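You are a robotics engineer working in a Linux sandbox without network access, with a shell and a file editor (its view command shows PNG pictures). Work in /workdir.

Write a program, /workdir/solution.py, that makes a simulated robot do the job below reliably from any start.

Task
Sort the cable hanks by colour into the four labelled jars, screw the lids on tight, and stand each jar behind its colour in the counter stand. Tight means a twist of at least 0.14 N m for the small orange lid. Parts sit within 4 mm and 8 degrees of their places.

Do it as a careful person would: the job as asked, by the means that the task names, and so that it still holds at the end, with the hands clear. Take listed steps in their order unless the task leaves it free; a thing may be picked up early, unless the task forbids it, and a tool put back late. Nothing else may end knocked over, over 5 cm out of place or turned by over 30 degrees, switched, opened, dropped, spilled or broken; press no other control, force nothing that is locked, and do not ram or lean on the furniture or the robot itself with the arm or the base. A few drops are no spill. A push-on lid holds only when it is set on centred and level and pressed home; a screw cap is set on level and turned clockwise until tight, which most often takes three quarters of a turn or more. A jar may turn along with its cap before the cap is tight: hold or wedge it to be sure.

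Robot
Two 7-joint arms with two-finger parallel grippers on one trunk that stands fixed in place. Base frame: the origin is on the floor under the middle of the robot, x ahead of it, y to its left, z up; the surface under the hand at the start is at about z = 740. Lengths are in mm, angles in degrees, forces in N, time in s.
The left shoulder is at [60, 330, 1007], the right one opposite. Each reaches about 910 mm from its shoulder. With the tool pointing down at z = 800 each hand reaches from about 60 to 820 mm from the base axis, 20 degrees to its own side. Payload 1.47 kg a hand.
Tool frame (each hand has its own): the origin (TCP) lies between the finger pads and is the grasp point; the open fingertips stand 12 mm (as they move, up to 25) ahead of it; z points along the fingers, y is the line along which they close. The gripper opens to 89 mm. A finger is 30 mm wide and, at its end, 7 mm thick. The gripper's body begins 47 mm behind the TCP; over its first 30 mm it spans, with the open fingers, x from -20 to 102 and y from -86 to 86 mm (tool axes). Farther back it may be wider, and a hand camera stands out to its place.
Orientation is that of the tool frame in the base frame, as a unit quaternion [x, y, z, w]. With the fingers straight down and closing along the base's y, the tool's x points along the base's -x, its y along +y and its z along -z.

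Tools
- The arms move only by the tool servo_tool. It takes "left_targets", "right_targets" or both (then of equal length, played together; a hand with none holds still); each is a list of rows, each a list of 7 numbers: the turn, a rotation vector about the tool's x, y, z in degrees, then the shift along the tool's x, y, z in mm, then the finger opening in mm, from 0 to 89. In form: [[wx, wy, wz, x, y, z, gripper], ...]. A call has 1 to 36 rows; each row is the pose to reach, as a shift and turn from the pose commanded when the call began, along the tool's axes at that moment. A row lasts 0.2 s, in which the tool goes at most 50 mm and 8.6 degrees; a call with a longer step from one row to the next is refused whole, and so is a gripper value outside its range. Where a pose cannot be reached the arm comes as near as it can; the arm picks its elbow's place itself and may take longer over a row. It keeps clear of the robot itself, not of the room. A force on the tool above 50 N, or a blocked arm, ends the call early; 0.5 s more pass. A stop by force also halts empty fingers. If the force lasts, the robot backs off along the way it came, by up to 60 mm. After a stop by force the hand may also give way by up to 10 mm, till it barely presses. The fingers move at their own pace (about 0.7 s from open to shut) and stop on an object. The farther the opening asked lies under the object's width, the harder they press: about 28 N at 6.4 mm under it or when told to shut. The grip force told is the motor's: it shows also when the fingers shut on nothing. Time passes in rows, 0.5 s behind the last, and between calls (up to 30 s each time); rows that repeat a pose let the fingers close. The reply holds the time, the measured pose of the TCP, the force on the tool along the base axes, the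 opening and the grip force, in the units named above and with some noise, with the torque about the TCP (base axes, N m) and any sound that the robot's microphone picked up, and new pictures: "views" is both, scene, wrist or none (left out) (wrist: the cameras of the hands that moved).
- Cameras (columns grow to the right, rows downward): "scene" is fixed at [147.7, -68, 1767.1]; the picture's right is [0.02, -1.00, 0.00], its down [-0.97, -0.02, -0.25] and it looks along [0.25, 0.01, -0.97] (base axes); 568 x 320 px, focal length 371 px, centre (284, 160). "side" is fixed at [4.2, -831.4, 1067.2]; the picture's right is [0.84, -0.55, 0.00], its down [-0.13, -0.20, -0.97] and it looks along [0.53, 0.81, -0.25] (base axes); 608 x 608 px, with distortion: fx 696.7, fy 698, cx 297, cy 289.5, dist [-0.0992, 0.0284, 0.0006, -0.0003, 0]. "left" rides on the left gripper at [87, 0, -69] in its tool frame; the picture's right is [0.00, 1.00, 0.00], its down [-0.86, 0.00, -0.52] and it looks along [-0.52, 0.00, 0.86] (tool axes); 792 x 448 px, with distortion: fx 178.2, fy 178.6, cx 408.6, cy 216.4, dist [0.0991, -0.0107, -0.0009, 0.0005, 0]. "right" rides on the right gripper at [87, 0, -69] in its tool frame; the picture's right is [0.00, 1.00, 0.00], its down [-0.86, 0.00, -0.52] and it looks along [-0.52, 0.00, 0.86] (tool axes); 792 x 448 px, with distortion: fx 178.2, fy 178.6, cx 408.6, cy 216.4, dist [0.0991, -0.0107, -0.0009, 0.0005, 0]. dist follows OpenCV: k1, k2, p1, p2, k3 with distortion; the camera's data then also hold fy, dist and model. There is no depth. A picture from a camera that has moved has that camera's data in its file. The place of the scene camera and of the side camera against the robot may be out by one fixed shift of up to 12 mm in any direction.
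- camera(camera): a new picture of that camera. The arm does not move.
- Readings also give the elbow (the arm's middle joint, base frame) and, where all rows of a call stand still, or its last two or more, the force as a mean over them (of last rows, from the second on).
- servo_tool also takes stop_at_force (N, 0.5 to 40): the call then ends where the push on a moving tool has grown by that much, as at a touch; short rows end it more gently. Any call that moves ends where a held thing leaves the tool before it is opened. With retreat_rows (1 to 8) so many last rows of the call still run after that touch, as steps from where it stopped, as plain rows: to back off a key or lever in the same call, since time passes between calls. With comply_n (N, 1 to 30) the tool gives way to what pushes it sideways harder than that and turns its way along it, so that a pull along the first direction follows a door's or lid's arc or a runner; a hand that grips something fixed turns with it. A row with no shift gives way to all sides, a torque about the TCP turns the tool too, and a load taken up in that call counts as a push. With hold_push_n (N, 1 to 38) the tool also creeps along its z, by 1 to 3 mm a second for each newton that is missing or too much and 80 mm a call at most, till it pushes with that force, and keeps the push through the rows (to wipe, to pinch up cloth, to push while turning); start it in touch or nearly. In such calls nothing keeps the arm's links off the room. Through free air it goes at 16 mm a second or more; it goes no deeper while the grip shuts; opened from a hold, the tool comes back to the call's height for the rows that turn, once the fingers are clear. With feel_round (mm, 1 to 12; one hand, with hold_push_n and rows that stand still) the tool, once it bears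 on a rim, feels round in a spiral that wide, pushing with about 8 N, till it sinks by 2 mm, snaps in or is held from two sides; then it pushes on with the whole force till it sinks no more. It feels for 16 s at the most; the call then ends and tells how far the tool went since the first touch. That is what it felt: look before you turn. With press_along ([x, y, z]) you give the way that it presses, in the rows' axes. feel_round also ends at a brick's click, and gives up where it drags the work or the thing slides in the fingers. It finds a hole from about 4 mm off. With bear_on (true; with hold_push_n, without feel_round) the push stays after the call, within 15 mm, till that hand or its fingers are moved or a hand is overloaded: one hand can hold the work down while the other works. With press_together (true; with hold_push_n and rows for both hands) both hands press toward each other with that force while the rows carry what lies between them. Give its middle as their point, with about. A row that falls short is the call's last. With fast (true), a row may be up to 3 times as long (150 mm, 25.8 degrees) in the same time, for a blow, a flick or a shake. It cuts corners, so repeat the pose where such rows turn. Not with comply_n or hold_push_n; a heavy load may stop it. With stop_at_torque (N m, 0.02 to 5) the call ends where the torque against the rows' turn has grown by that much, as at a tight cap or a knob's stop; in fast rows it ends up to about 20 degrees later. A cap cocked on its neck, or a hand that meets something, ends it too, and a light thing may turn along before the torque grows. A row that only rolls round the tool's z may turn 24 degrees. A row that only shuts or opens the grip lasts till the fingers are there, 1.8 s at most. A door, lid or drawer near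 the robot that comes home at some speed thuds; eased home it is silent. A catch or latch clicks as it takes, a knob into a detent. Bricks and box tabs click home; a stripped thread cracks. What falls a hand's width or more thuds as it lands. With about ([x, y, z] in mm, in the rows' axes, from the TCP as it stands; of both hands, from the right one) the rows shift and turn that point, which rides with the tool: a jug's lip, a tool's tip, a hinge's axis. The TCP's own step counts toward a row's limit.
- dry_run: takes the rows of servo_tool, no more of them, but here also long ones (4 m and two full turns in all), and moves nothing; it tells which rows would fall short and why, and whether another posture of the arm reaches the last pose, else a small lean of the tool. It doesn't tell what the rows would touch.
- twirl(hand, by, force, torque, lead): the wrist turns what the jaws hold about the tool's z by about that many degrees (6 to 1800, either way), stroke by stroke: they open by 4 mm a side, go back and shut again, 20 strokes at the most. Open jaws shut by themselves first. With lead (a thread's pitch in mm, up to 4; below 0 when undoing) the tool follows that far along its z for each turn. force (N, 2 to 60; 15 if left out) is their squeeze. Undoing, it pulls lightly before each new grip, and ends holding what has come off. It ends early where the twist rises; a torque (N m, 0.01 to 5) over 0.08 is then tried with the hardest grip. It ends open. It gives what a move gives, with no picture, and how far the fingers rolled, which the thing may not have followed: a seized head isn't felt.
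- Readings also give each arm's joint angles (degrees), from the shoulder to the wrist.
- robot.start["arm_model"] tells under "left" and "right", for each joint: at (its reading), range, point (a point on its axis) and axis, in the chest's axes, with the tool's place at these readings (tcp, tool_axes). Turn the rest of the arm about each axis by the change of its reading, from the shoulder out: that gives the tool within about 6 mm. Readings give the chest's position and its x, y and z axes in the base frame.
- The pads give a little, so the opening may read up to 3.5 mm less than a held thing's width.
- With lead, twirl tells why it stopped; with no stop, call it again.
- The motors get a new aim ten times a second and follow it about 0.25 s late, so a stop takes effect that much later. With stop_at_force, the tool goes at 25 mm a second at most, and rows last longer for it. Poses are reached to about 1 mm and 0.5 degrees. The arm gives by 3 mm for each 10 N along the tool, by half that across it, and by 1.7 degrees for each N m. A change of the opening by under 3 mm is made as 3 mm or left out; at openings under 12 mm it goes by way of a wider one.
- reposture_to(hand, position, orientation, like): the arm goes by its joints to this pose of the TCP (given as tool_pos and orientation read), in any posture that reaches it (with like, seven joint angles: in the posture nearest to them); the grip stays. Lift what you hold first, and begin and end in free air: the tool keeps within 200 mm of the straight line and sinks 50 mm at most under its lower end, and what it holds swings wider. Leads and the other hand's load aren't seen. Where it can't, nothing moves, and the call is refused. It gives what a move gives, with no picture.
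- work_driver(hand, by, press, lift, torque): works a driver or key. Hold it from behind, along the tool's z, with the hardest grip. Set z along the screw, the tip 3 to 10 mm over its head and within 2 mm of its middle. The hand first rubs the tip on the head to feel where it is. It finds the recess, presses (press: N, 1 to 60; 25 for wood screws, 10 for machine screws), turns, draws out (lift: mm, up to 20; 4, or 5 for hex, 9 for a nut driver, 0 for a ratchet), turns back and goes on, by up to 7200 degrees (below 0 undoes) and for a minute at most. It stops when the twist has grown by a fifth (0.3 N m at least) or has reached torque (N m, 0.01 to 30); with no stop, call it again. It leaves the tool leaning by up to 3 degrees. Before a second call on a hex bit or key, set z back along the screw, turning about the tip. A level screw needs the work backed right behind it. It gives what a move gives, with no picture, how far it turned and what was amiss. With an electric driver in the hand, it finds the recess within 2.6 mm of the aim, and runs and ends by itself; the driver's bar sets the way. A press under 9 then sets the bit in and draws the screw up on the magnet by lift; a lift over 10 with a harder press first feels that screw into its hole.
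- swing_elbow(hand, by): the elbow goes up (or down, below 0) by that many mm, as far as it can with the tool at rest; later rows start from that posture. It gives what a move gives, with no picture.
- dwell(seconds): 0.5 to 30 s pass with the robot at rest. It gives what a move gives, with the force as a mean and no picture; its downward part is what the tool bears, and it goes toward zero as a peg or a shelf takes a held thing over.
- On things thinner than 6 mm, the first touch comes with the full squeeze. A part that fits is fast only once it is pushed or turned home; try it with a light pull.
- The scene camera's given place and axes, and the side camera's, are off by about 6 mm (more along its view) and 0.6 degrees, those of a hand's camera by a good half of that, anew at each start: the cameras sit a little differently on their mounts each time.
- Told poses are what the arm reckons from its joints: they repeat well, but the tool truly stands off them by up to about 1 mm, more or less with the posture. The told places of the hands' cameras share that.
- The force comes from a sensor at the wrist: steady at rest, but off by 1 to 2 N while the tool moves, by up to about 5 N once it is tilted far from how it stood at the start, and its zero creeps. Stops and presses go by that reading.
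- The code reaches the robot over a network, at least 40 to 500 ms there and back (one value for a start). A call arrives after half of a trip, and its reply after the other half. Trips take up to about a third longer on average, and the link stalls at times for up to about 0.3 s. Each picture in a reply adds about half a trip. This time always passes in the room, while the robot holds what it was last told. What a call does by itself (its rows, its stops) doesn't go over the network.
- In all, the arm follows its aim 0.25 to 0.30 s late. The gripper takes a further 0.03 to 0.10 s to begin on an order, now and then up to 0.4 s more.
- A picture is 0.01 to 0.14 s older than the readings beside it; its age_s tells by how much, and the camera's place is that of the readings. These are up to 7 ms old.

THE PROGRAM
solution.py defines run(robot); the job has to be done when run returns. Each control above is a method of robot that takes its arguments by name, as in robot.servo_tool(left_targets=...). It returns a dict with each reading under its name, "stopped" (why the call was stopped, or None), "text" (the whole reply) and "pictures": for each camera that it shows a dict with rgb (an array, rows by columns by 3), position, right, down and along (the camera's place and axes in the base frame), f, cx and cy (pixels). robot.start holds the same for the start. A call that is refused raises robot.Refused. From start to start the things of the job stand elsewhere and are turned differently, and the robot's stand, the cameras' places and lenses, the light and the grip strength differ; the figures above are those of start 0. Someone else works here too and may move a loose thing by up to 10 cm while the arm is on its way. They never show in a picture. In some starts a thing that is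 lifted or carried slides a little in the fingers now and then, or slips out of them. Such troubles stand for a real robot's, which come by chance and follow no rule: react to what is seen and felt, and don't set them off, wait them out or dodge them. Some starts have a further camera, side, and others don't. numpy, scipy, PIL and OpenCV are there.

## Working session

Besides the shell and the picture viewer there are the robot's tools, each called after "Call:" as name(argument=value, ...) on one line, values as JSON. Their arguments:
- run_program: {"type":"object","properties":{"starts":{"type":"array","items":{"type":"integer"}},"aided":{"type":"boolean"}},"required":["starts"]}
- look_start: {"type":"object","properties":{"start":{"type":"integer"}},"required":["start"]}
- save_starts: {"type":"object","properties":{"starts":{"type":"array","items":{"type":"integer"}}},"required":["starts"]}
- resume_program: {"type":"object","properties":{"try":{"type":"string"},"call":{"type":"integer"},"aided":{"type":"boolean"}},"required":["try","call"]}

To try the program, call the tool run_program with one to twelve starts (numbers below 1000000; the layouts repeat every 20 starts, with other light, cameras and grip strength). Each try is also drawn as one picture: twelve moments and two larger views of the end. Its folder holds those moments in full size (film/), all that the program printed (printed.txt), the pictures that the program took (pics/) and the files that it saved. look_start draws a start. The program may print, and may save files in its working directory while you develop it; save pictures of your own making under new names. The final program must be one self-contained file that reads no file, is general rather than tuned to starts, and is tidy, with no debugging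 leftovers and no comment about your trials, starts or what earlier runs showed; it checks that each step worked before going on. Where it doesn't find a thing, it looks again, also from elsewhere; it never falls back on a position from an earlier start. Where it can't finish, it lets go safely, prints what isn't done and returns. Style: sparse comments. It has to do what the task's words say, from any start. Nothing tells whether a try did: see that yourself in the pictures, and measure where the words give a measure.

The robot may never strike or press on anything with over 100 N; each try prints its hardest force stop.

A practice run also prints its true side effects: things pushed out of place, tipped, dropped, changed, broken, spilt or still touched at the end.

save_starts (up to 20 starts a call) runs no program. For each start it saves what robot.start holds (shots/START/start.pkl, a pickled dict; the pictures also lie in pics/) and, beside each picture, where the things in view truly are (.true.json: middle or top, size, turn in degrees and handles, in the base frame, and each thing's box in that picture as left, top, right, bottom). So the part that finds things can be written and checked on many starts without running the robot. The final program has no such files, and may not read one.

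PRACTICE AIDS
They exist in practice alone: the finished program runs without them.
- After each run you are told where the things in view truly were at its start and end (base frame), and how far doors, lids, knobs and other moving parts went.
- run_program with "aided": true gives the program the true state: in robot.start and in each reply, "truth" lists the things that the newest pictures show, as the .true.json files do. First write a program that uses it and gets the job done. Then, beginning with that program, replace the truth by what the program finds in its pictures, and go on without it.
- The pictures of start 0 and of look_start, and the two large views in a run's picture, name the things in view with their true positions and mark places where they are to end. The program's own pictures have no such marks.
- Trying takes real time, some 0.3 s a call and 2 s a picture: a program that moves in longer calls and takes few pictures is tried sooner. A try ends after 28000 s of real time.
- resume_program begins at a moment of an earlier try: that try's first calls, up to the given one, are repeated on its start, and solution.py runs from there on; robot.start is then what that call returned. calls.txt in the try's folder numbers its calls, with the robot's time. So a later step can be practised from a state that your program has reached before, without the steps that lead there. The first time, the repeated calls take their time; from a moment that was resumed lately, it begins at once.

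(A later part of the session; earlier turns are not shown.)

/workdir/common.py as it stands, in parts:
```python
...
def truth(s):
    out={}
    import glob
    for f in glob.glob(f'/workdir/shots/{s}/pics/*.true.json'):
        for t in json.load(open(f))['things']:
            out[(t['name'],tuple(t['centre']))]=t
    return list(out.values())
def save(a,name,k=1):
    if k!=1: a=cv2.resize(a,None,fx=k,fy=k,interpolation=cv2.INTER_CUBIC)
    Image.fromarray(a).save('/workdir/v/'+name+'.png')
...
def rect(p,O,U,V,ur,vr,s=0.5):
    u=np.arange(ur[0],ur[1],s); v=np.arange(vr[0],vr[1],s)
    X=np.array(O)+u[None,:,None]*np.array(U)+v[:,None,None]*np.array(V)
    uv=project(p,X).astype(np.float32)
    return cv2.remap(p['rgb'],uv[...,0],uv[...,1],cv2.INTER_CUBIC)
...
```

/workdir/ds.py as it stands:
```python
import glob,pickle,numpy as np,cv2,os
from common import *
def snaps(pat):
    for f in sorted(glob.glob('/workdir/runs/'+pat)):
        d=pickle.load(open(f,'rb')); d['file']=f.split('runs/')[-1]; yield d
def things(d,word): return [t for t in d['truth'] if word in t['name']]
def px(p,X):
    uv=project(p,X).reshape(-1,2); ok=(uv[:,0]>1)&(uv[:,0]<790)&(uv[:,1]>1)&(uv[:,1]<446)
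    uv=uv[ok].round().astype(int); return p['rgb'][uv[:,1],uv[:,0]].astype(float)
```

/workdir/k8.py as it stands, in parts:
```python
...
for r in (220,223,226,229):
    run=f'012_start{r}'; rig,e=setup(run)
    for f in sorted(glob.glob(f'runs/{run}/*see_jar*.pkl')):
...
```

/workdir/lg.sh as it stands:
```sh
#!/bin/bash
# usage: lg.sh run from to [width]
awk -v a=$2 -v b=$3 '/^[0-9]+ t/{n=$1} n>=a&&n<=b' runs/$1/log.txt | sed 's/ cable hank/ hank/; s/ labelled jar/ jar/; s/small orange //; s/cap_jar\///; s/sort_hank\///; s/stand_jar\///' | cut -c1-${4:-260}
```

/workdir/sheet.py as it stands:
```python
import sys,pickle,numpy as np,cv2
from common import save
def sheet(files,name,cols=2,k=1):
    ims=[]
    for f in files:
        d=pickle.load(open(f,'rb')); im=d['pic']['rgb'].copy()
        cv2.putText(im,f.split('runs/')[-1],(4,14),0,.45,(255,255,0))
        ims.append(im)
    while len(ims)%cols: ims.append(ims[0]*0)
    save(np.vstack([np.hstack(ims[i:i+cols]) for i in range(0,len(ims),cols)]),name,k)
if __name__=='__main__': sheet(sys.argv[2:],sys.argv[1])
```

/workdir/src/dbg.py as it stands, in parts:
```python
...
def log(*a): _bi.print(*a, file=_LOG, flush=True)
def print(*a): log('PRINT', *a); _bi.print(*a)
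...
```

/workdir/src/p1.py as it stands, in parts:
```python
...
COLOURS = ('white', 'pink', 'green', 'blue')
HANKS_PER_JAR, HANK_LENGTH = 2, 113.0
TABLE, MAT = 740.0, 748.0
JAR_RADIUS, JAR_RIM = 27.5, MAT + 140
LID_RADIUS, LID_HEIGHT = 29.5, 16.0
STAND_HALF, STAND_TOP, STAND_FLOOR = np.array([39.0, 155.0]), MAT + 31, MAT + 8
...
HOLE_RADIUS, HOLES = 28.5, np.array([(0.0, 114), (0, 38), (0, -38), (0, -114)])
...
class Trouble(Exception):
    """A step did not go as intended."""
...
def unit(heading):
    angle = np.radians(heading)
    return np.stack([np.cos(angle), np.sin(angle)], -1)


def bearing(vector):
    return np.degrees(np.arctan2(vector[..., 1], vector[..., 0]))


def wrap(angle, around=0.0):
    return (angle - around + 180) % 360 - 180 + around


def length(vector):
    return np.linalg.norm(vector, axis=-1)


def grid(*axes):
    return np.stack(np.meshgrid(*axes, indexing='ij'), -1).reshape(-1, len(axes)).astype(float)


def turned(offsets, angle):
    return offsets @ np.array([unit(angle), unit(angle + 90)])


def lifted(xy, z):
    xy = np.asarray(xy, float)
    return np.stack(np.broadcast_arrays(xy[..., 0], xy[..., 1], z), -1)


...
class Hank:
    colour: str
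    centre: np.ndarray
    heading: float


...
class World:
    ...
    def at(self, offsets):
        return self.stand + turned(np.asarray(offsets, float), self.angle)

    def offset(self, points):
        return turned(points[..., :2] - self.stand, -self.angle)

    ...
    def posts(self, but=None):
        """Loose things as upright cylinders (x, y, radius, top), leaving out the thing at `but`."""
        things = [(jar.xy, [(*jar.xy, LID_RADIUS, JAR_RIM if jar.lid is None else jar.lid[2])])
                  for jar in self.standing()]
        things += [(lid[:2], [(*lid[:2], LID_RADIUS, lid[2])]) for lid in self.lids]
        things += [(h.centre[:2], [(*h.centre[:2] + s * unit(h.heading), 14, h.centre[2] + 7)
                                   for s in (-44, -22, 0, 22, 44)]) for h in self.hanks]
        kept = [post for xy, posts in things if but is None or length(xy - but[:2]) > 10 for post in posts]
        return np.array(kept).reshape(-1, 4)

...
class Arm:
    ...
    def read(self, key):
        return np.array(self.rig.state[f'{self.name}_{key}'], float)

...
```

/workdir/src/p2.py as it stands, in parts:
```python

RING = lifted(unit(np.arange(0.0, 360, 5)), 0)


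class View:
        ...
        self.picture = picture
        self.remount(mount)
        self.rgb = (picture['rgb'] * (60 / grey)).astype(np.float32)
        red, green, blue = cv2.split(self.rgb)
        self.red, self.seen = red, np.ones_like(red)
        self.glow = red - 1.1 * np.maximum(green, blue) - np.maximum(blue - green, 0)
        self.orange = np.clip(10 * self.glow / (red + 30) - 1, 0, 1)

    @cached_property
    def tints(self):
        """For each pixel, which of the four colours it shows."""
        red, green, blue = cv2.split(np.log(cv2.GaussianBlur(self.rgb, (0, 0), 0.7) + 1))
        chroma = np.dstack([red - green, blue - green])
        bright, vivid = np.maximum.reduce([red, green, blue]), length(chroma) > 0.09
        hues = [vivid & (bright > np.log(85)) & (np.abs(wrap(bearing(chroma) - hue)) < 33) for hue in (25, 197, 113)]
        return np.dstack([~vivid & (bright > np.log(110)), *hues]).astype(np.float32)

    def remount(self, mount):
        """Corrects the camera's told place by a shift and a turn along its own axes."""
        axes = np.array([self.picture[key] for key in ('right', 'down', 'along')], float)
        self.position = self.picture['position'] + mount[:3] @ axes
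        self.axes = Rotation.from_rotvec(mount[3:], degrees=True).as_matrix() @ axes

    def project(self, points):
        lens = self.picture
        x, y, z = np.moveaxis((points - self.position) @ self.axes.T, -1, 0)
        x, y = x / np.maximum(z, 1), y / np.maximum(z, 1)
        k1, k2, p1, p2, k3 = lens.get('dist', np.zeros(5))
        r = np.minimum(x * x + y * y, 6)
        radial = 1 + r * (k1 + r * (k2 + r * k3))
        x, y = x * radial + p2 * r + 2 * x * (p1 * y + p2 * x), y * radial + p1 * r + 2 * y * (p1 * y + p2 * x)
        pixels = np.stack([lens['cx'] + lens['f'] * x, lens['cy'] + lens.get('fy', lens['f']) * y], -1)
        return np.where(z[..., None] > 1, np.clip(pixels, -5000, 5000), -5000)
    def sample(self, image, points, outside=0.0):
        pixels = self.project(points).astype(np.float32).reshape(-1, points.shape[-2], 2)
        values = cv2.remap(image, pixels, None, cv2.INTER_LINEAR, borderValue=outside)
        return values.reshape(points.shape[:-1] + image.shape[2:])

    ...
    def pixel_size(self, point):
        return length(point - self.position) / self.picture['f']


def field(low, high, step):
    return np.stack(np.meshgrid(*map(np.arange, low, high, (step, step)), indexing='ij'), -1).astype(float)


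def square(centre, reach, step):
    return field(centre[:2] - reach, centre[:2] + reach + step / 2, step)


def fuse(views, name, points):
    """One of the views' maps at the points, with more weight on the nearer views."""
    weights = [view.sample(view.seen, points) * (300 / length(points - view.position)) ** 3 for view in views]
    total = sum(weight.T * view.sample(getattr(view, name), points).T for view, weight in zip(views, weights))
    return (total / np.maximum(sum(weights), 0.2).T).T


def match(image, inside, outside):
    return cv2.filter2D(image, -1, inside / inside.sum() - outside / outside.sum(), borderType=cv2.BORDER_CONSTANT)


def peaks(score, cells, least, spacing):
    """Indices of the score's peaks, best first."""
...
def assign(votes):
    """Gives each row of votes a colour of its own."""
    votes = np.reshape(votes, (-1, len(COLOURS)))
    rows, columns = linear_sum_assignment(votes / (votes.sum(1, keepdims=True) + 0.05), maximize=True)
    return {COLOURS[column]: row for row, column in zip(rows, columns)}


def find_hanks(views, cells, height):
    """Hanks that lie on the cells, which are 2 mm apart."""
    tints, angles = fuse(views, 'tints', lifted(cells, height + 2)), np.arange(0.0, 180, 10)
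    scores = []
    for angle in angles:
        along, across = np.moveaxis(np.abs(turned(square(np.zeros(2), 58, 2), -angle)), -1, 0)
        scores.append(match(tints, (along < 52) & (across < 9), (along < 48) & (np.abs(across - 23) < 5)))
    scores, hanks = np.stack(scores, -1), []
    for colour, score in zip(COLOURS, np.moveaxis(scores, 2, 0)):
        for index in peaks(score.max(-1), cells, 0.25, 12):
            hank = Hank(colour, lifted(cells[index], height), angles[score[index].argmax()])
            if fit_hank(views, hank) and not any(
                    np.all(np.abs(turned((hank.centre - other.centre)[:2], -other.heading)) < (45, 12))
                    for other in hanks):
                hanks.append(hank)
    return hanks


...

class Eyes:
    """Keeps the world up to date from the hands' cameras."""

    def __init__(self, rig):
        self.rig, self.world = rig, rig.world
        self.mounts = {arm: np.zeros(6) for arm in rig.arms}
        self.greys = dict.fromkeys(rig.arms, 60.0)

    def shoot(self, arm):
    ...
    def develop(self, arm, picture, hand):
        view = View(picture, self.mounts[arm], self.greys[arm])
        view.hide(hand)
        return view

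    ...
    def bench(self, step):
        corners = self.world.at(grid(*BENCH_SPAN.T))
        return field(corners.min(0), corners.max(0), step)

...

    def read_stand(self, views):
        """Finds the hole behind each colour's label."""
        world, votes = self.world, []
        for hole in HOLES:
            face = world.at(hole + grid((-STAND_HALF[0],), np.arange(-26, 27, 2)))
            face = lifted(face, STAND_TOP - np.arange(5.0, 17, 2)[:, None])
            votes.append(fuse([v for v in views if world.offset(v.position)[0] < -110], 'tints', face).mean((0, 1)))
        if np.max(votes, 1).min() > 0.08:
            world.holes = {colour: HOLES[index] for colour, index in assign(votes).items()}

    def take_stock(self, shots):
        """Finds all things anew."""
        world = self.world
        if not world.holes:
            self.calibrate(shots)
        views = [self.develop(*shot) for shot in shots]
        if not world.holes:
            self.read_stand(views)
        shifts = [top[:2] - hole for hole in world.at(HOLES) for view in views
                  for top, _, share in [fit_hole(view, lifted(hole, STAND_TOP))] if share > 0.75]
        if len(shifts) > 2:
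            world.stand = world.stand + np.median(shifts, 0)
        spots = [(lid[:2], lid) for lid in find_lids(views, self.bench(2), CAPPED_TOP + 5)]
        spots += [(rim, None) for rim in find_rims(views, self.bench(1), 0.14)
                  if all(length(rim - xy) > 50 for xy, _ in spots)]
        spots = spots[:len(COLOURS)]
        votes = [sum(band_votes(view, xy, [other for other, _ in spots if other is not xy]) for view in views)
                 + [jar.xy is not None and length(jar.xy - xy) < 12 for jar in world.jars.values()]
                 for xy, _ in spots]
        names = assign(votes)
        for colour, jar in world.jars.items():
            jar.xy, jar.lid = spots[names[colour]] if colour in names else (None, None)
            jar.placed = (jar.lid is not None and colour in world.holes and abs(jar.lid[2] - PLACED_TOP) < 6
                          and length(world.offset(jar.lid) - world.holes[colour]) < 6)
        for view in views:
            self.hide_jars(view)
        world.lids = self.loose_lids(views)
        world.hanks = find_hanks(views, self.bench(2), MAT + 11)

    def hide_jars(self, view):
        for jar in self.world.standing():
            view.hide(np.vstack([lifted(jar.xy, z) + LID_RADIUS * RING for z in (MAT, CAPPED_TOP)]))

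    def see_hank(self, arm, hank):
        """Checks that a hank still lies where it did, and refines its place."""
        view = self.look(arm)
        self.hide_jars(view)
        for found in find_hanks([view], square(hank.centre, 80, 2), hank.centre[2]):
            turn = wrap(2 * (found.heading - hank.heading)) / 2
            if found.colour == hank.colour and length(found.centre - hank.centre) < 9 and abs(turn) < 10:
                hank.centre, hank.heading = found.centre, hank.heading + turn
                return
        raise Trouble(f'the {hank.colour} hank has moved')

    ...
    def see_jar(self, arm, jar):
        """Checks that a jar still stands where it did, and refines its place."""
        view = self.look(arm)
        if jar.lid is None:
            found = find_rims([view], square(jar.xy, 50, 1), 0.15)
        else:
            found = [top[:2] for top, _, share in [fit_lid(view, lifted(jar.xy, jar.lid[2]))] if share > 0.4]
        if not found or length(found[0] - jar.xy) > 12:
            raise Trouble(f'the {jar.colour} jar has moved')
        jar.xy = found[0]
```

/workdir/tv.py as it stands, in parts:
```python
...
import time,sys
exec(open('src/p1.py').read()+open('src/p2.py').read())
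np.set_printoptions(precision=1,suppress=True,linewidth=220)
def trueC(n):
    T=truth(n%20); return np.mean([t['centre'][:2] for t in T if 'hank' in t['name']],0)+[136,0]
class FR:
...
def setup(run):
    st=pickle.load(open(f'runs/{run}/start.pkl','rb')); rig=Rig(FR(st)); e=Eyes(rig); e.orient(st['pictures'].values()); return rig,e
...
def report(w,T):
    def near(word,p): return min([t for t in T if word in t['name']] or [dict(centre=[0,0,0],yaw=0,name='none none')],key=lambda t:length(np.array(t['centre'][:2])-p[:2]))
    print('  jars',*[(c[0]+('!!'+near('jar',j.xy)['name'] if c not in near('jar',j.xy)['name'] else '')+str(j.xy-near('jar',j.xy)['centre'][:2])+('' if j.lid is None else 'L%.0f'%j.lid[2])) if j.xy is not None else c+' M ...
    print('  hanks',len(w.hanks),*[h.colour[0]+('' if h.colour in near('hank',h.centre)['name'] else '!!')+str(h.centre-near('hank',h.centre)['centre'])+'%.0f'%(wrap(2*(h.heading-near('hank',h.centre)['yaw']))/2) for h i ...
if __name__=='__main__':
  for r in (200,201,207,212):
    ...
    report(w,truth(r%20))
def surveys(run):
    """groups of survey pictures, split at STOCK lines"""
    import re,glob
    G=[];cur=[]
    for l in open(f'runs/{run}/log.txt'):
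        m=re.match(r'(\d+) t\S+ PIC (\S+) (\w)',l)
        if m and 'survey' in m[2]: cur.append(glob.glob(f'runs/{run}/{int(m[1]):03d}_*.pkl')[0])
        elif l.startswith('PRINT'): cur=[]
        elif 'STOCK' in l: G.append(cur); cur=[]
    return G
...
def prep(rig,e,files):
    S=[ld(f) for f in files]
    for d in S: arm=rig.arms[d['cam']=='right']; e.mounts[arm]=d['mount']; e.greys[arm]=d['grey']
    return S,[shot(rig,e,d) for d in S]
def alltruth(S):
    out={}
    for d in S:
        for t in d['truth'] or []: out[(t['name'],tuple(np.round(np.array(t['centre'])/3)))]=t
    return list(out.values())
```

```bash
cd /workdir; ./lg.sh 012_start229 411 418 200; for n in $(grep -n "pink jar has moved" runs/012_start229/log.txt | cut -d: -f1); do sed -n "$((n-8)),$((n))p" runs/012_start229/log.txt | sed 's/ cable hank/ hank/; s/ labelled jar/ jar/; s/sort_hank\///; s/ q \[[^]]*\]//' | cut -c1-170; done; python3 sheet.py a runs/012_start229/415_*.pkl runs/012_start229/369_*.pkl $(ls runs/012_start229/*put_hank-see_jar_left.pkl | tail -2)
```

```text
411 t843.6 survey/sweep/go r [538.2 -265.1 1022.9 142.8 0.3] q [-5 1 13 106 -0 73 -135] F [-0.7 -0.1 0.5] T [0.02 -0.11 -0.02] w 48.1 
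412 t0.0 PIC survey-sweep r
   STOCK 2.2s mounts [-1.2 2.7 7.0 -0.1 -0.0 0.1] [5.4 -2.4 -7.9 -0.0 -0.4 -0.0] [56 49 47] [108 101 99]
   STAND [648.1 -115.1] 0.05 {'white': np.float64(114.0), 'pink': np.float64(38.0), 'green': np.float64(-38.0), 'blue': np.float64(-114.0)}
   JARS white[572.4 -309.8][-0.6 -0.8] pink[559.5 84.5][-0.5 -0.5] green[517.6 -214.5][-0.4 0.5] blue[517.3 -15.1][-0.7 -0.1]
   LIDS [0.0 -0.5 -0.1] [0.0 -0.7 1.4] [0.1 -0.7 1.5] [0.8 -0.5 2.5]
   HANKS 3 w!![2.0 -7.8 -17.6]1 p[0.1 -1.0 -6.2]-3 b[-0.0 -2.1 -4.5]-3
413 t850.7 choose/rest/go r [329.0 -524.4 1038.8 -0.0 0.2] q [-37 -29 1 132 0 76 -36] F [-0.7 0.3 0.2] T [-0.06 -0.10 -0.01] w 48.1 
414 t854.7 put_hank/go l [512.2 -244.7 1001.0 -48.1 34.9] q [32 31 25 86 -26 32 20] F [0.0 -0.3 -0.5] T [0.01 0.01 0.01] w 21.2 
      > white hank [514.0 -244.0 960.0] yaw -59.0 tilt 155 rel [-23 -2 34]
415 t0.0 PIC put_hank-see_jar l
   SEE jar white [572.6 -311.3] err [-0.4 -2.3]
416 t856.2 put_hank/go l [559.9 -296.6 1018.1 -48.0 54.8] q [41 39 11 80 -39 9 34] F [0.0 -0.4 -0.6] T [-0.02 0.01 0.03] w 21.2 
      > white hank [571.0 -306.0 980.0] yaw -58.0 tilt 173 rel [-23 -2 34]
417 t860.0 put_hank/go l [560.2 -297.2 951.4 -48.0 54.9] q [48 44 0 81 -42 0 42] F [0.0 -0.3 0.4] T [-0.01 -0.05 0.06] w 21.2 ["stopped in row 16 (left hand): the force on the tool changed by as much 
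      > white jar [570.0 -309.0 819.0] yaw -91.0 tilt 2 rel [-100 1 89]
      > white hank [572.0 -307.0 913.0] yaw -58.0 tilt 173 rel [-23 -2 34]
      > white hank [578.0 -301.0 808.0] yaw -145.0 tilt 7 rel [-109 -10 94]
      > pink hank [567.0 -315.0 808.0] yaw 66.0 tilt 167 rel [-107 7 97]
418 t861.0 put_hank/go l [559.6 -295.8 1017.2 -48.0 55.0] q [42 39 10 80 -39 8 34] F [0.4 -0.1 -0.4] T [-0.02 0.04 -0.02] w 21.2 
      > white jar [573.0 -310.0 818.0] yaw -91.0 tilt 0 rel [-152 -1 130]
      > white hank [571.0 -306.0 979.0] yaw -58.0 tilt 174 rel [-23 -2 34]
      > white hank [581.0 -302.0 807.0] yaw -145.0 tilt 9 rel [-161 -12 136]
      > pink hank [570.0 -315.0 807.0] yaw 66.0 tilt 169 rel [-160 4 138]
510 t1048.9 take_hank/grasp/go l [420.7 240.9 810.0 89.7 -35.2] F [-0.3 -0.3 -0.3] T [0.02 -0.07 0.06] w 47.6 
511 t1051.5 take_hank/grasp/go l [421.9 241.9 780.0 89.6 -35.0] F [-1.2 0.3 1.1] T [0.04 -0.04 0.05] w 47.6 ["stopped in row 7 (left hand): the force on the tool changed 
512 t1052.7 take_hank/grasp/fingers l [423.3 242.2 782.3 89.5 -34.7] F [0.8 0.6 4.7] T [0.03 0.00 0.02] w 22.3 
513 t1054.3 take_hank/go l [421.5 242.1 985.6 89.6 -34.8] F [-0.5 -0.5 -0.4] T [0.06 -0.08 0.07] w 22.3 
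      > pink hank [418.0 204.0 966.0] yaw -163.0 tilt 90 rel [-20 -3 38]
514 t1057.1 put_hank/go l [543.1 32.0 1003.0 71.9 15.1] F [-0.1 -0.2 -0.2] T [0.02 -0.02 -0.02] w 22.3 
      > pink hank [538.0 24.0 961.0] yaw 72.0 tilt 139 rel [-20 -2 38]
515 t0.0 PIC put_hank-see_jar l
PRINT Setback: the pink jar has moved.
823 t1690.8 take_hank/grasp/go l [422.7 240.5 810.2 85.5 -24.8] F [-0.2 -0.3 -0.1] T [0.06 -0.05 0.05] w 48.4 
824 t1692.8 take_hank/grasp/go l [424.1 240.3 779.4 86.1 -25.0] F [-1.2 -0.6 3.6] T [0.09 -0.17 0.06] w 48.4 
825 t1694.0 take_hank/grasp/fingers l [427.1 241.1 781.0 86.4 -25.1] F [2.7 1.3 5.1] T [0.09 -0.16 0.08] w 22.9 
826 t1695.8 take_hank/go l [426.0 240.2 984.7 86.3 -25.1] F [-0.3 -0.4 -0.6] T [0.07 -0.05 0.04] w 22.9 
      > pink hank [419.0 201.0 966.0] yaw -178.0 tilt 89 rel [-28 -4 34]
827 t1699.1 put_hank/go l [514.5 51.4 1003.2 35.8 14.7] F [-0.2 -0.3 -0.1] T [0.05 -0.01 -0.01] w 22.9 
      > pink hank [497.0 45.0 964.0] yaw 39.0 tilt 129 rel [-27 -5 33]
828 t0.0 PIC put_hank-see_jar l
PRINT Setback: the pink jar has moved.
```

View /workdir/v/a.png

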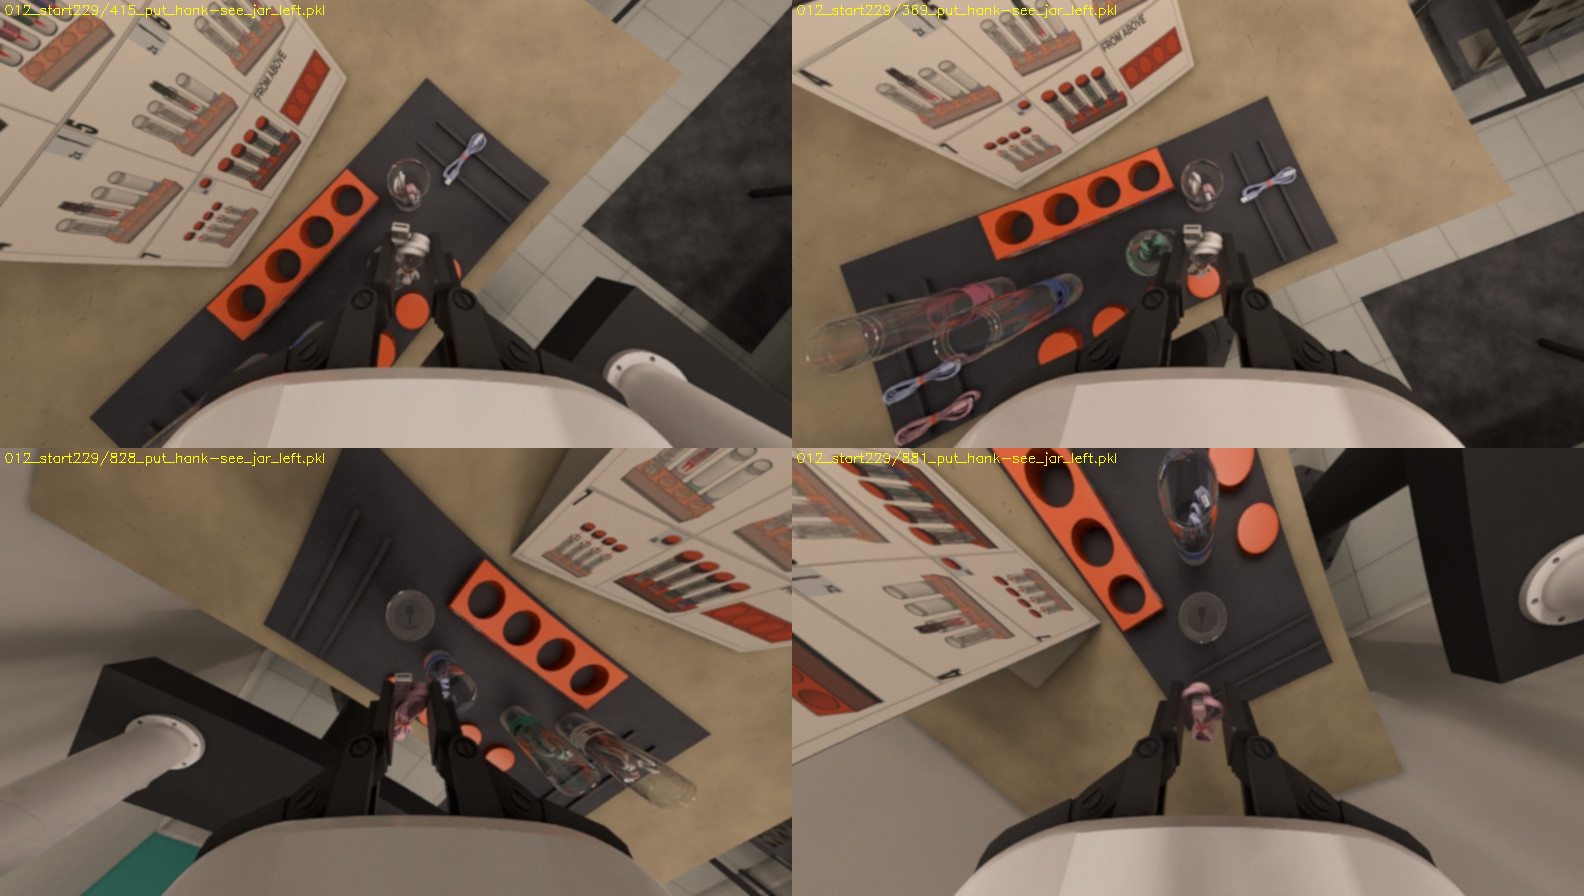

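```bash
cd /workdir; cat > k9.py <<'EOF'
from tv import *
ims=[]
for r,k in ((220,4),(223,4),(226,2),(229,3)):
    run=f'012_start{r}'; rig,e=setup(run); G=surveys(run); w=rig.world; w.stand=trueC(r); w.angle=0
    S,sh=prep(rig,e,G[k]); col=[]
    for s in sh:
        v=e.develop(*s); o=w.offset(v.position)
        if o[0]<-130:
            im=rect(v.picture,[w.stand[0]-39,w.stand[1],779],[0,-1,0],[0,0,-1],(-165,165),(-8,40),.8)
            vt=[]
            for hole in HOLES:
                face=lifted(w.at(hole+grid((-39,),np.arange(-26,27,2))),STAND_TOP-np.arange(5.,17,2)[:,None]); vt.append(v.sample(v.tints,face).mean((0,1)))
            im=np.vstack([np.zeros((14,im.shape[1],3),np.uint8),im])
            cv2.putText(im,f'{r} {s[0].name} {o.round()} {np.diag(vt).round(2).tolist()}'[:80].replace('0000000',''),(2,11),0,.35,(255,255,0)); col.append(im)
    while len(col)<8: col.append(col[0]*0)
    ims.append(np.vstack(col[:8]))
save(np.hstack(ims),'a')
EOF
python3 k9.py
```

```text
(no output)
```

View /workdir/v/a.png

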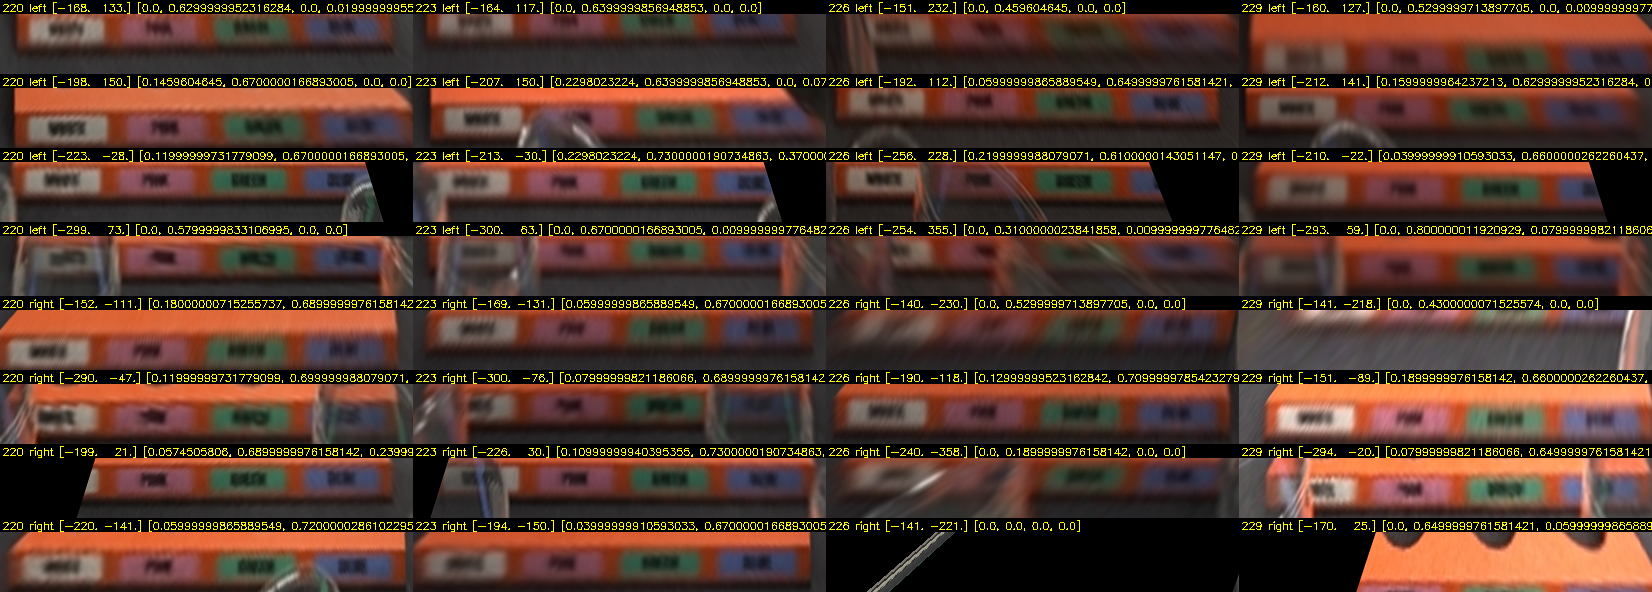

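```bash
cd /workdir; python3 - <<'EOF'
s=open('src/p2.py').read()
a=s.index('    @cached_property'); b=s.index('    def remount')
s=s[:a]+'''    @cached_property
    def chroma(self):
        red, green, blue = cv2.split(np.log(cv2.GaussianBlur(self.rgb, (0, 0), 0.7) + 1))
        return np.dstack([red - green, blue - green])

    @cached_property
    def tints(self):
        """For each pixel, which of the four colours it shows."""
        light, vivid = self.rgb.max(2), length(self.chroma) > 0.09
        hues = [vivid & (light > 45) & (np.abs(wrap(bearing(self.chroma) - hue)) < 33) for hue in (25, 197, 113)]
        return np.dstack([~vivid & (light > 100), *hues]).astype(np.float32)

    @cached_property
    def cable(self):
        return self.tints.max(2) * (self.rgb.max(2) > 85)

'''+s[b:]
a=s.index('def find_hanks'); b=s.index('class Eyes')
s=s[:a]+'''def find_hanks(views, cells):
    """Hanks that lie on the cells, which are 2 mm apart."""
    cable, angles, scores = fuse(views, 'cable', lifted(cells, HANK_LEVEL)), np.arange(0.0, 180, 10), []
    for angle in angles:
        along, across = np.moveaxis(np.abs(turned(square(np.zeros(2), 58, 2), -angle)), -1, 0)
        scores.append(match(cable, (along < 52) & (across < 9), (along < 48) & (np.abs(across - 23) < 5)))
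    hanks = []
    for index in peaks(np.max(scores, 0), cells, 0.22, 12):
        hank = fit_hank(views, cells[index], angles[np.argmax([score[index] for score in scores])])
        if hank and not any(np.all(np.abs(turned(hank.xy - other.xy, -other.heading)) < (45, 12)) for other in hanks):
            hanks.append(hank)
    return hanks


def fit_hank(views, xy, heading):
    """The hank whose orange tie is near this place, if there is one."""
    local, spots, weights = field((-28, -16), (29, 17), 1), [], []
    points = lifted(xy + turned(local, heading), HANK_LEVEL + 2)
    for view in views:
        tie = cv2.GaussianBlur(view.sample(np.maximum(view.glow, 0), points), (0, 0), 1.5)
        peak = np.unravel_index(tie.argmax(), tie.shape)
        weight = np.maximum(tie - tie[peak] / 2, 0) * (length(local - local[peak]) < 14)
        pixel = view.pixel_size(points[peak])
        if tie[peak] > 12 and (weight > 0).sum() < 260 and pixel < 3 and view.sample(view.seen, points)[peak] > 0.9:
            spots.append(np.tensordot(weight, points, 2)[:2] / weight.sum())
            weights.append(pixel ** -4)
    if not spots:
        return None
    xy, local = np.average(spots, 0, weights), field((-56, -16), (57, 17), 1)
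    points = lifted(xy + turned(local, heading), HANK_LEVEL)
    along, across = np.moveaxis(local, -1, 0)
    cable = fuse(views, 'cable', points)
    if min(cable[:50].mean(), cable[-50:].mean()) < 0.1:
        return None
    heading += np.degrees((cable * along * across).sum() / (cable * along ** 2).sum())
    chroma = np.vstack([view.sample(view.chroma, points)[
        (view.sample(view.cable * view.seen * (view.picture['rgb'].max(2) < 248), points) > 0.8) & (np.abs(along) > 10)]
        for view in views if view.pixel_size(points[0, 0]) < 3.2])
    if len(chroma) > 30:
        return Hank(COLOURS[np.argmin(length(CABLE_CHROMA - np.median(chroma, 0)))], xy, heading)
    return None


'''+s[b:]
s=s.replace("RING = lifted(unit(np.arange(0.0, 360, 5)), 0)\n","RING = lifted(unit(np.arange(0.0, 360, 5)), 0)\nCABLE_CHROMA = np.array([(-0.01, -0.02), (0.16, 0.04), (-0.24, -0.09), (-0.06, 0.12)])\n")
s=s.replace("world.hanks = find_hanks(views, self.bench(2), MAT + 11)","world.hanks = find_hanks(views, self.bench(2))")
a=s.index('        for found in find_hanks([view]'); b=s.index("        raise Trouble(f'the {hank.colour} hank has moved')")
s=s[:a]+'''        for found in find_hanks([view], square(hank.xy, 80, 2)):
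            turn = wrap(2 * (found.heading - hank.heading)) / 2
            if found.colour == hank.colour and length(found.xy - hank.xy) < 12 and abs(turn) < 10:
                hank.xy, hank.heading = found.xy, hank.heading + turn
                return
'''+s[b:]
s=s.replace("self.bench(1), 0.14)","self.bench(1), 0.2)").replace("square(jar.xy, 50, 1), 0.15)","square(jar.xy, 50, 1), 0.25)")
a=s.index('    def read_stand'); b=s.index('    def take_stock')
s=s[:a]+'''    def read_stand(self, views):
        """Finds the hole behind each colour's label."""
        world, votes = self.world, []
        for hole in HOLES:
            face = world.at(hole + grid((-STAND_HALF[0],), np.arange(-24, 25, 2)))
            face = lifted(face, STAND_TOP - np.arange(3.0, 24, 2)[:, None])
            votes.append(fuse([v for v in views if world.offset(v.position)[0] < -140], 'tints', face).mean((0, 1)))
        names = assign(votes)
        if sum(np.argmax(votes, 0)[COLOURS.index(colour)] == row and votes[row][COLOURS.index(colour)] > 0.04
               for colour, row in names.items()) >= len(COLOURS) - 1:
            world.holes = {colour: HOLES[row] for colour, row in names.items()}
        self.votes = np.array(votes)

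'''+s[b:]
open('src/p2.py','w').write(s)
s=open('src/p1.py').read()
s=s.replace("HANKS_PER_JAR, HANK_LENGTH = 2, 113.0\nTABLE, MAT = 740.0, 748.0\n","TABLE, MAT = 740.0, 748.0\nHANKS_PER_JAR, HANK_LEVEL = 2, MAT + 16\n")
s=s.replace("    colour: str\n    centre: np.ndarray\n    heading","    colour: str\n    xy: np.ndarray\n    heading")
s=s.replace("""        things += [(h.centre[:2], [(*h.centre[:2] + s * unit(h.heading), 14, h.centre[2] + 7)
                                   for s in (-44, -22, 0, 22, 44)]) for h in self.hanks]""","""        things += [(hank.xy, [(*hank.xy + s * unit(hank.heading), 14, HANK_LEVEL + 4) for s in range(-44, 45, 22)])
                   for hank in self.hanks]""")
open('src/p1.py','w').write(s)
EOF
python3 - <<'EOF'
s=open('/workdir/tv.py').read()
s=s.replace("near('hank',h.centre)","near('hank',h.xy)").replace("str(h.centre-near('hank',h.xy)['centre'])","str(h.xy-near('hank',h.xy)['centre'][:2])")
a=s.index("if __name__"); b=s.index("def surveys")
s=s[:a]+s[b:]
open('/workdir/tv.py','w').write(s)
EOF
cat > k10.py <<'EOF'
from tv import *
np.set_printoptions(precision=2)
for run in sys.argv[1:]:
    r=int(run.split('start')[1]); G=surveys(run)
    rig,e=setup(run); S,sh=prep(rig,e,G[0]); t0=time.time(); e.take_stock(sh); w=rig.world
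    print(run,round(time.time()-t0,1),'stand',w.stand-trueC(r),round(w.angle,2),{c:int(h[1]) for c,h in w.holes.items()}); print(e.votes)
    np.set_printoptions(precision=1)
    report(w,truth(r%20))
    np.set_printoptions(precision=2)
EOF
python3 k10.py 012_start220 012_start223 012_start226 012_start229
```

```text
012_start220 9.1 stand [-0.55  0.96] 0.18 {'white': 114, 'pink': 38, 'green': -38, 'blue': -114}
[[0.09 0.   0.   0.  ]
 [0.   0.88 0.   0.  ]
 [0.   0.   0.16 0.  ]
 [0.   0.44 0.   0.16]]
  jars w[ 0.3 -0.2] p[-0.7  0.8] g[ 0.6 -0.1] b[0.4 0.9] lids [ 0.5 -0.1  0.3] [ 0.9 -0.1  0. ] [ 0.4 -0.7 -1.3] [ 0.9  0.4 -0.4]
  hanks 8 p[ 3.5 -2.3]-2 b[ 2.2 -2.3]-2 g[ 4.5 -2.5]-2 p[ 1.8 -3.6]-2 b[ 0.3 -3. ]-2 w[ 0.9 -2.2]-1 w[-0.3 -2.6]-1 g[-0.6 -2.2]-0
012_start223 9.1 stand [-0.49  0.31] 0.01 {'white': 114, 'pink': 38, 'green': -38, 'blue': -114}
[[0.14 0.   0.   0.  ]
 [0.   0.91 0.   0.  ]
 [0.   0.   0.28 0.  ]
 [0.   0.41 0.   0.26]]
  jars w[-0.9 -0.3] p[0.4 0.7] g[ 0. -0.] b[0.8 0.7] lids [-0.2  0.3 -0.7] [ 0.4 -0.2 -1.3] [ 0.4  0.4 -1.3] [ 0.4  0.5 -1. ]
  hanks 9 b[-0.2 -2.4]-2 p[ 2.8 -1.3]-2 p[ 2.4 -2.9]-2 g[ 1.2 -2.2]-2 w[-0.9 -2.7]-2 b[ 1.3 -2.5]-2 w[ 0.9 -2.5]-2 g[ 1.1 -2.5]-1 b!![30.9  1.7]44
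012_start226 9.8 stand [-0.69  0.89] -0.01 {'white': 114, 'pink': 38, 'green': -38, 'blue': -114}
[[0.05 0.   0.   0.  ]
 [0.   0.83 0.   0.  ]
 [0.   0.   0.17 0.  ]
 [0.   0.52 0.   0.17]]
  jars w[-0.2  1.1] p[-0.4  0.5] g[0.7 0.5] b[-0.   0.6] lids [ 0.2 -0.  -0.3] [ 0.6  1.5 -1.4] [ 0.3  0.8 -1.6] [ 0.4  0.7 -1.9]
  hanks 8 b[ 0.9 -0.6]-2 p[ 2.3 -0.2]-2 b[ 0.7 -2.8]-2 p[ 1.2 -2.9]-2 g[ 2.4 -0.4]-2 w[-0.4 -0.8]-2 w[ 0.1 -2.7]-2 g[-0.2 -2.5]-0
012_start229 9.6 stand [-1.08 -0.27] -0.01 {'white': 114, 'pink': 38, 'green': -38, 'blue': -114}
[[0.08 0.   0.   0.  ]
 [0.   0.84 0.   0.  ]
 [0.   0.   0.16 0.  ]
 [0.   0.44 0.   0.16]]
  jars w[-0.2  0.4] p[-0.6 -0.5] g[0.3 0.1] b[ 0.  -0.4] lids [ 0.3 -0.8  1.1] [ 0.6 -0.9 -0. ] [ 0.4 -0.8  0.5] [ 0.3 -0.7  1.4]
  hanks 9 b[ 0.3 -4. ]-2 p[ 1.3 -4.2]-2 b[ 2.1 -2. ]-2 p[ 3.2 -1.7]-2 g[ 5.9 -1.9]-2 w[-0.1 -2.2]-2 w[-0.  -3.9]-2 g[-0.5 -3.9]-1 b[-25.9  -3.8]45
```

```bash
cd /workdir; cat > k11.py <<'EOF'
from tv import *
import tv,glob
def scan(views,cells,T):
    cable, angles, scores = fuse(views, 'cable', lifted(cells, HANK_LEVEL)), np.arange(0.0, 180, 10), []
    for angle in angles:
        along, across = np.moveaxis(np.abs(turned(square(np.zeros(2), 58, 2), -angle)), -1, 0)
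        scores.append(match(cable, (along < 52) & (across < 9), (along < 48) & (np.abs(across - 23) < 5)))
    M=np.max(scores,0); H=[t for t in T if 'hank' in t['name'] and t['centre'][2]<780]; tr={}; fa=[]
    for index in peaks(M, cells, 0.15, 12):
        h = fit_hank(views, cells[index], angles[np.argmax([score[index] for score in scores])])
        if h:
            t=min(H,key=lambda t:length(h.xy-t['centre'][:2]),default=None)
            if t and length(h.xy-t['centre'][:2])<12:
                if id(t) not in tr: tr[id(t)]=(h.colour[0]+'!'*(h.colour not in t['name']),round(M[index],2),np.round(h.xy-t['centre'][:2]).astype(int).tolist())
            else: fa.append((round(M[index],2),h.xy.round().tolist(),round(h.heading)))
    return len(H),list(tr.values()),fa
for run in ['012_start220','012_start223','012_start226','012_start229']:
    rig,e=setup(run); G=surveys(run); w=rig.world; w.stand=trueC(int(run[-3:])); w.angle=0
    for k in range(1,min(len(G),13),2):
        S,sh=prep(rig,e,G[k]); V=[e.develop(*s) for s in sh]; T=alltruth(S)
        for t in T:
            if 'jar' in t['name']: w.jars[t['name'].split()[0]].xy=np.array(t['centre'][:2])
        for v in V: e.hide_jars(v)
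        n,tr,fa=scan(V,e.bench(2),T)
        print(run,k,n,len(tr),'min %.2f'%min([x[1] for x in tr],default=0),''.join(x[0] for x in tr),'false',fa)
    out=[]
    for f in sorted(glob.glob(f'runs/{run}/*see_hank*.pkl')):
        S,sh=prep(rig,e,[f]); v=e.develop(*sh[0]); T=S[0]['truth']; e.hide_jars(v)
        p=np.array(S[0]['state'][S[0]['cam']+'_tool_pos'][:2]); t=min([t for t in T if 'hank' in t['name']],key=lambda t:length(p-t['centre'][:2]))
        n,tr,fa=scan([v],square(np.array(t['centre']),80,2),[t])
        out.append(tr[0] if tr else 'NONE '+f)
    print('   ',*out)
EOF
python3 k11.py | sed 's/np.float..//g'
```

```text
012_start220 1 8 8 min 0.59 pbgpbwwg false [((0.2), [350.0, 252.0], 138), ((0.2), [356.0, -384.0], 138), ((0.19), [330.0, 248.0], 139), ((0.18), [459.0, -387.0], 139), ((0.18), [414.0, 249.0], 139)]
012_start220 3 8 8 min 0.58 pbgpbwwg false [((0.21), [355.0, 253.0], 138), ((0.2), [489.0, -388.0], 138), ((0.18), [333.0, 257.0], 138)]
012_start220 5 5 5 min 0.58 gpbwg false [((0.19), [332.0, 246.0], 140)]
012_start220 7 0 0 min 0.00  false []
012_start220 9 0 0 min 0.00  false []
012_start220 11 0 0 min 0.00  false []
    ('p', (0.7), [1, -3]) ('w', (0.59), [1, -2]) ('b', (0.71), [1, -3]) ('g', (0.63), [0, -3]) ('g', (0.53), [2, -4]) ('w', (0.58), [1, -4]) ('b', (0.63), [1, -4]) ('p', (0.73), [0, -1])
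012_start223 1 8 8 min 0.56 pbpbgwwg false [((0.23), [305.0, -288.0], 138), ((0.22), [269.0, 343.0], 83), ((0.21), [433.0, -287.0], 138)]
012_start223 3 8 8 min 0.59 bppgbwwg false [((0.48), [277.0, 340.0], 93), ((0.24), [343.0, -291.0], 140), ((0.23), [282.0, -288.0], 139), ((0.18), [421.0, -285.0], 138), ((0.18), [371.0, 355.0], 139), ((0.15), [408.0, -288.0], 52)]
012_start223 5 0 0 min 0.00  false []
012_start223 7 0 0 min 0.00  false []
012_start223 9 0 0 min 0.00  false []
012_start223 11 0 0 min 0.00  false []
    ('p', (0.71), [0, -2]) ('w', (0.65), [0, -2]) ('b', (0.73), [0, -2]) ('g', (0.73), [1, -3]) ('g', (0.63), [1, -4]) ('w', (0.63), [1, -4]) ('b', (0.71), [1, -4]) ('p', (0.69), [1, -4])
012_start226 1 8 8 min 0.58 bpbwgpwg false [((0.75), [371.0, 342.0], 92), ((0.51), [377.0, 317.0], 98), ((0.5), [433.0, -273.0], 94), ((0.47), [369.0, 384.0], 92), ((0.43), [374.0, 315.0], 95), ((0.37), [375.0, 314.0], 93), ((0.34), [369.0, 390.0], 92), ((0.31), [368.0, 390.0], 102), ((0.29), [368.0, 325.0], 83), ((0.29), [378.0, 316.0], 0), ((0.29), [369.0, 390.0], 96), ((0.27), [374.0, 316.0], 0), ((0.25), [368.0, 385.0], 88), ((0.24), [370.0, 340.0], 84), ((0.21), [373.0, 340.0], 94), ((0.21), [381.0, 345.0], 141), ((0.2), [543.0, -286.0], 137), ((0.2), [406.0, -282.0], 138), ((0.18), [373.0, 341.0], 94), ((0.18), [369.0, 342.0], 88)]
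012_start226 3 0 0 min 0.00  false []
012_start226 5 0 0 min 0.00  false []
012_start226 7 0 0 min 0.00  false []
012_start226 9 0 0 min 0.00  false []
    ('b', (0.72), [1, -1]) ('w', (0.65), [1, -1]) ('p', (0.74), [1, -1]) ('g', (0.66), [1, -1]) ('g', (0.53), [1, -4]) ('w', (0.57), [1, -4]) ('b', (0.68), [0, -4]) ('p', (0.7), [1, -5])
012_start229 1 8 8 min 0.63 bppbgwwg false [((0.29), [423.0, 238.0], 95), ((0.23), [437.0, -438.0], 139), ((0.22), [433.0, 202.0], 139), ((0.2), [525.0, -437.0], 138), ((0.18), [576.0, -437.0], 139)]
012_start229 3 8 8 min 0.59 bbppwgwg false [((0.53), [422.0, 190.0], 92), ((0.31), [429.0, 168.0], 81), ((0.27), [416.0, 193.0], 83), ((0.24), [424.0, 226.0], 78), ((0.22), [455.0, -437.0], 138), ((0.19), [447.0, 195.0], 138), ((0.19), [503.0, 198.0], 139), ((0.18), [560.0, 199.0], 139), ((0.18), [430.0, 166.0], 173), ((0.18), [499.0, -433.0], 139), ((0.17), [581.0, -435.0], 138), ((0.16), [432.0, 203.0], 42)]
012_start229 5 6 6 min 0.61 bpbgwg false [((0.38), [422.0, 239.0], 90), ((0.32), [422.0, 237.0], 101), ((0.22), [433.0, 195.0], 140)]
012_start229 7 5 5 min 0.61 bpbwg false [((0.21), [433.0, 195.0], 140), ((0.17), [432.0, 203.0], 41)]
012_start229 9 3 3 min 0.75 bpb false [((0.21), [433.0, 195.0], 140), ((0.17), [432.0, 203.0], 42)]
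012_start229 11 2 2 min 0.74 pb false [((0.5), [421.0, 223.0], 90), ((0.41), [421.0, 225.0], 92), ((0.29), [422.0, 228.0], 96), ((0.25), [421.0, 224.0], 84), ((0.15), [421.0, 223.0], 79)]
    ('b', (0.71), [1, -3]) ('p', (0.68), [4, -2]) ('w', (0.57), [1, -3]) ('b', (0.7), [2, -2]) ('b', (0.7), [1, -3]) ('g', (0.65), [0, -3]) ('b', (0.67), [0, -3]) ('b', (0.71), [0, -3]) ('g', (0.66), [1, -6]) ('w', (0.68), [0, -6]) ('b', (0.75), [0, -5]) ('p', (0.74), [1, -6]) ('b', (0.68), [1, -3]) ('p', (0.77), [1, -6]) ('p', (0.73), [0, -6]) ('b', (0.69), [1, -2]) ('p', (0.75), [0, -6]) ('p', (0.76), [0, -5]) ('p', (0.76), [0, -5]) ('p', (0.75), [1, -6]) ('p', (0.73), [1, -6]) ('p', (0.75), [0, -4]) ('p', (0.77), [0, -2])
```

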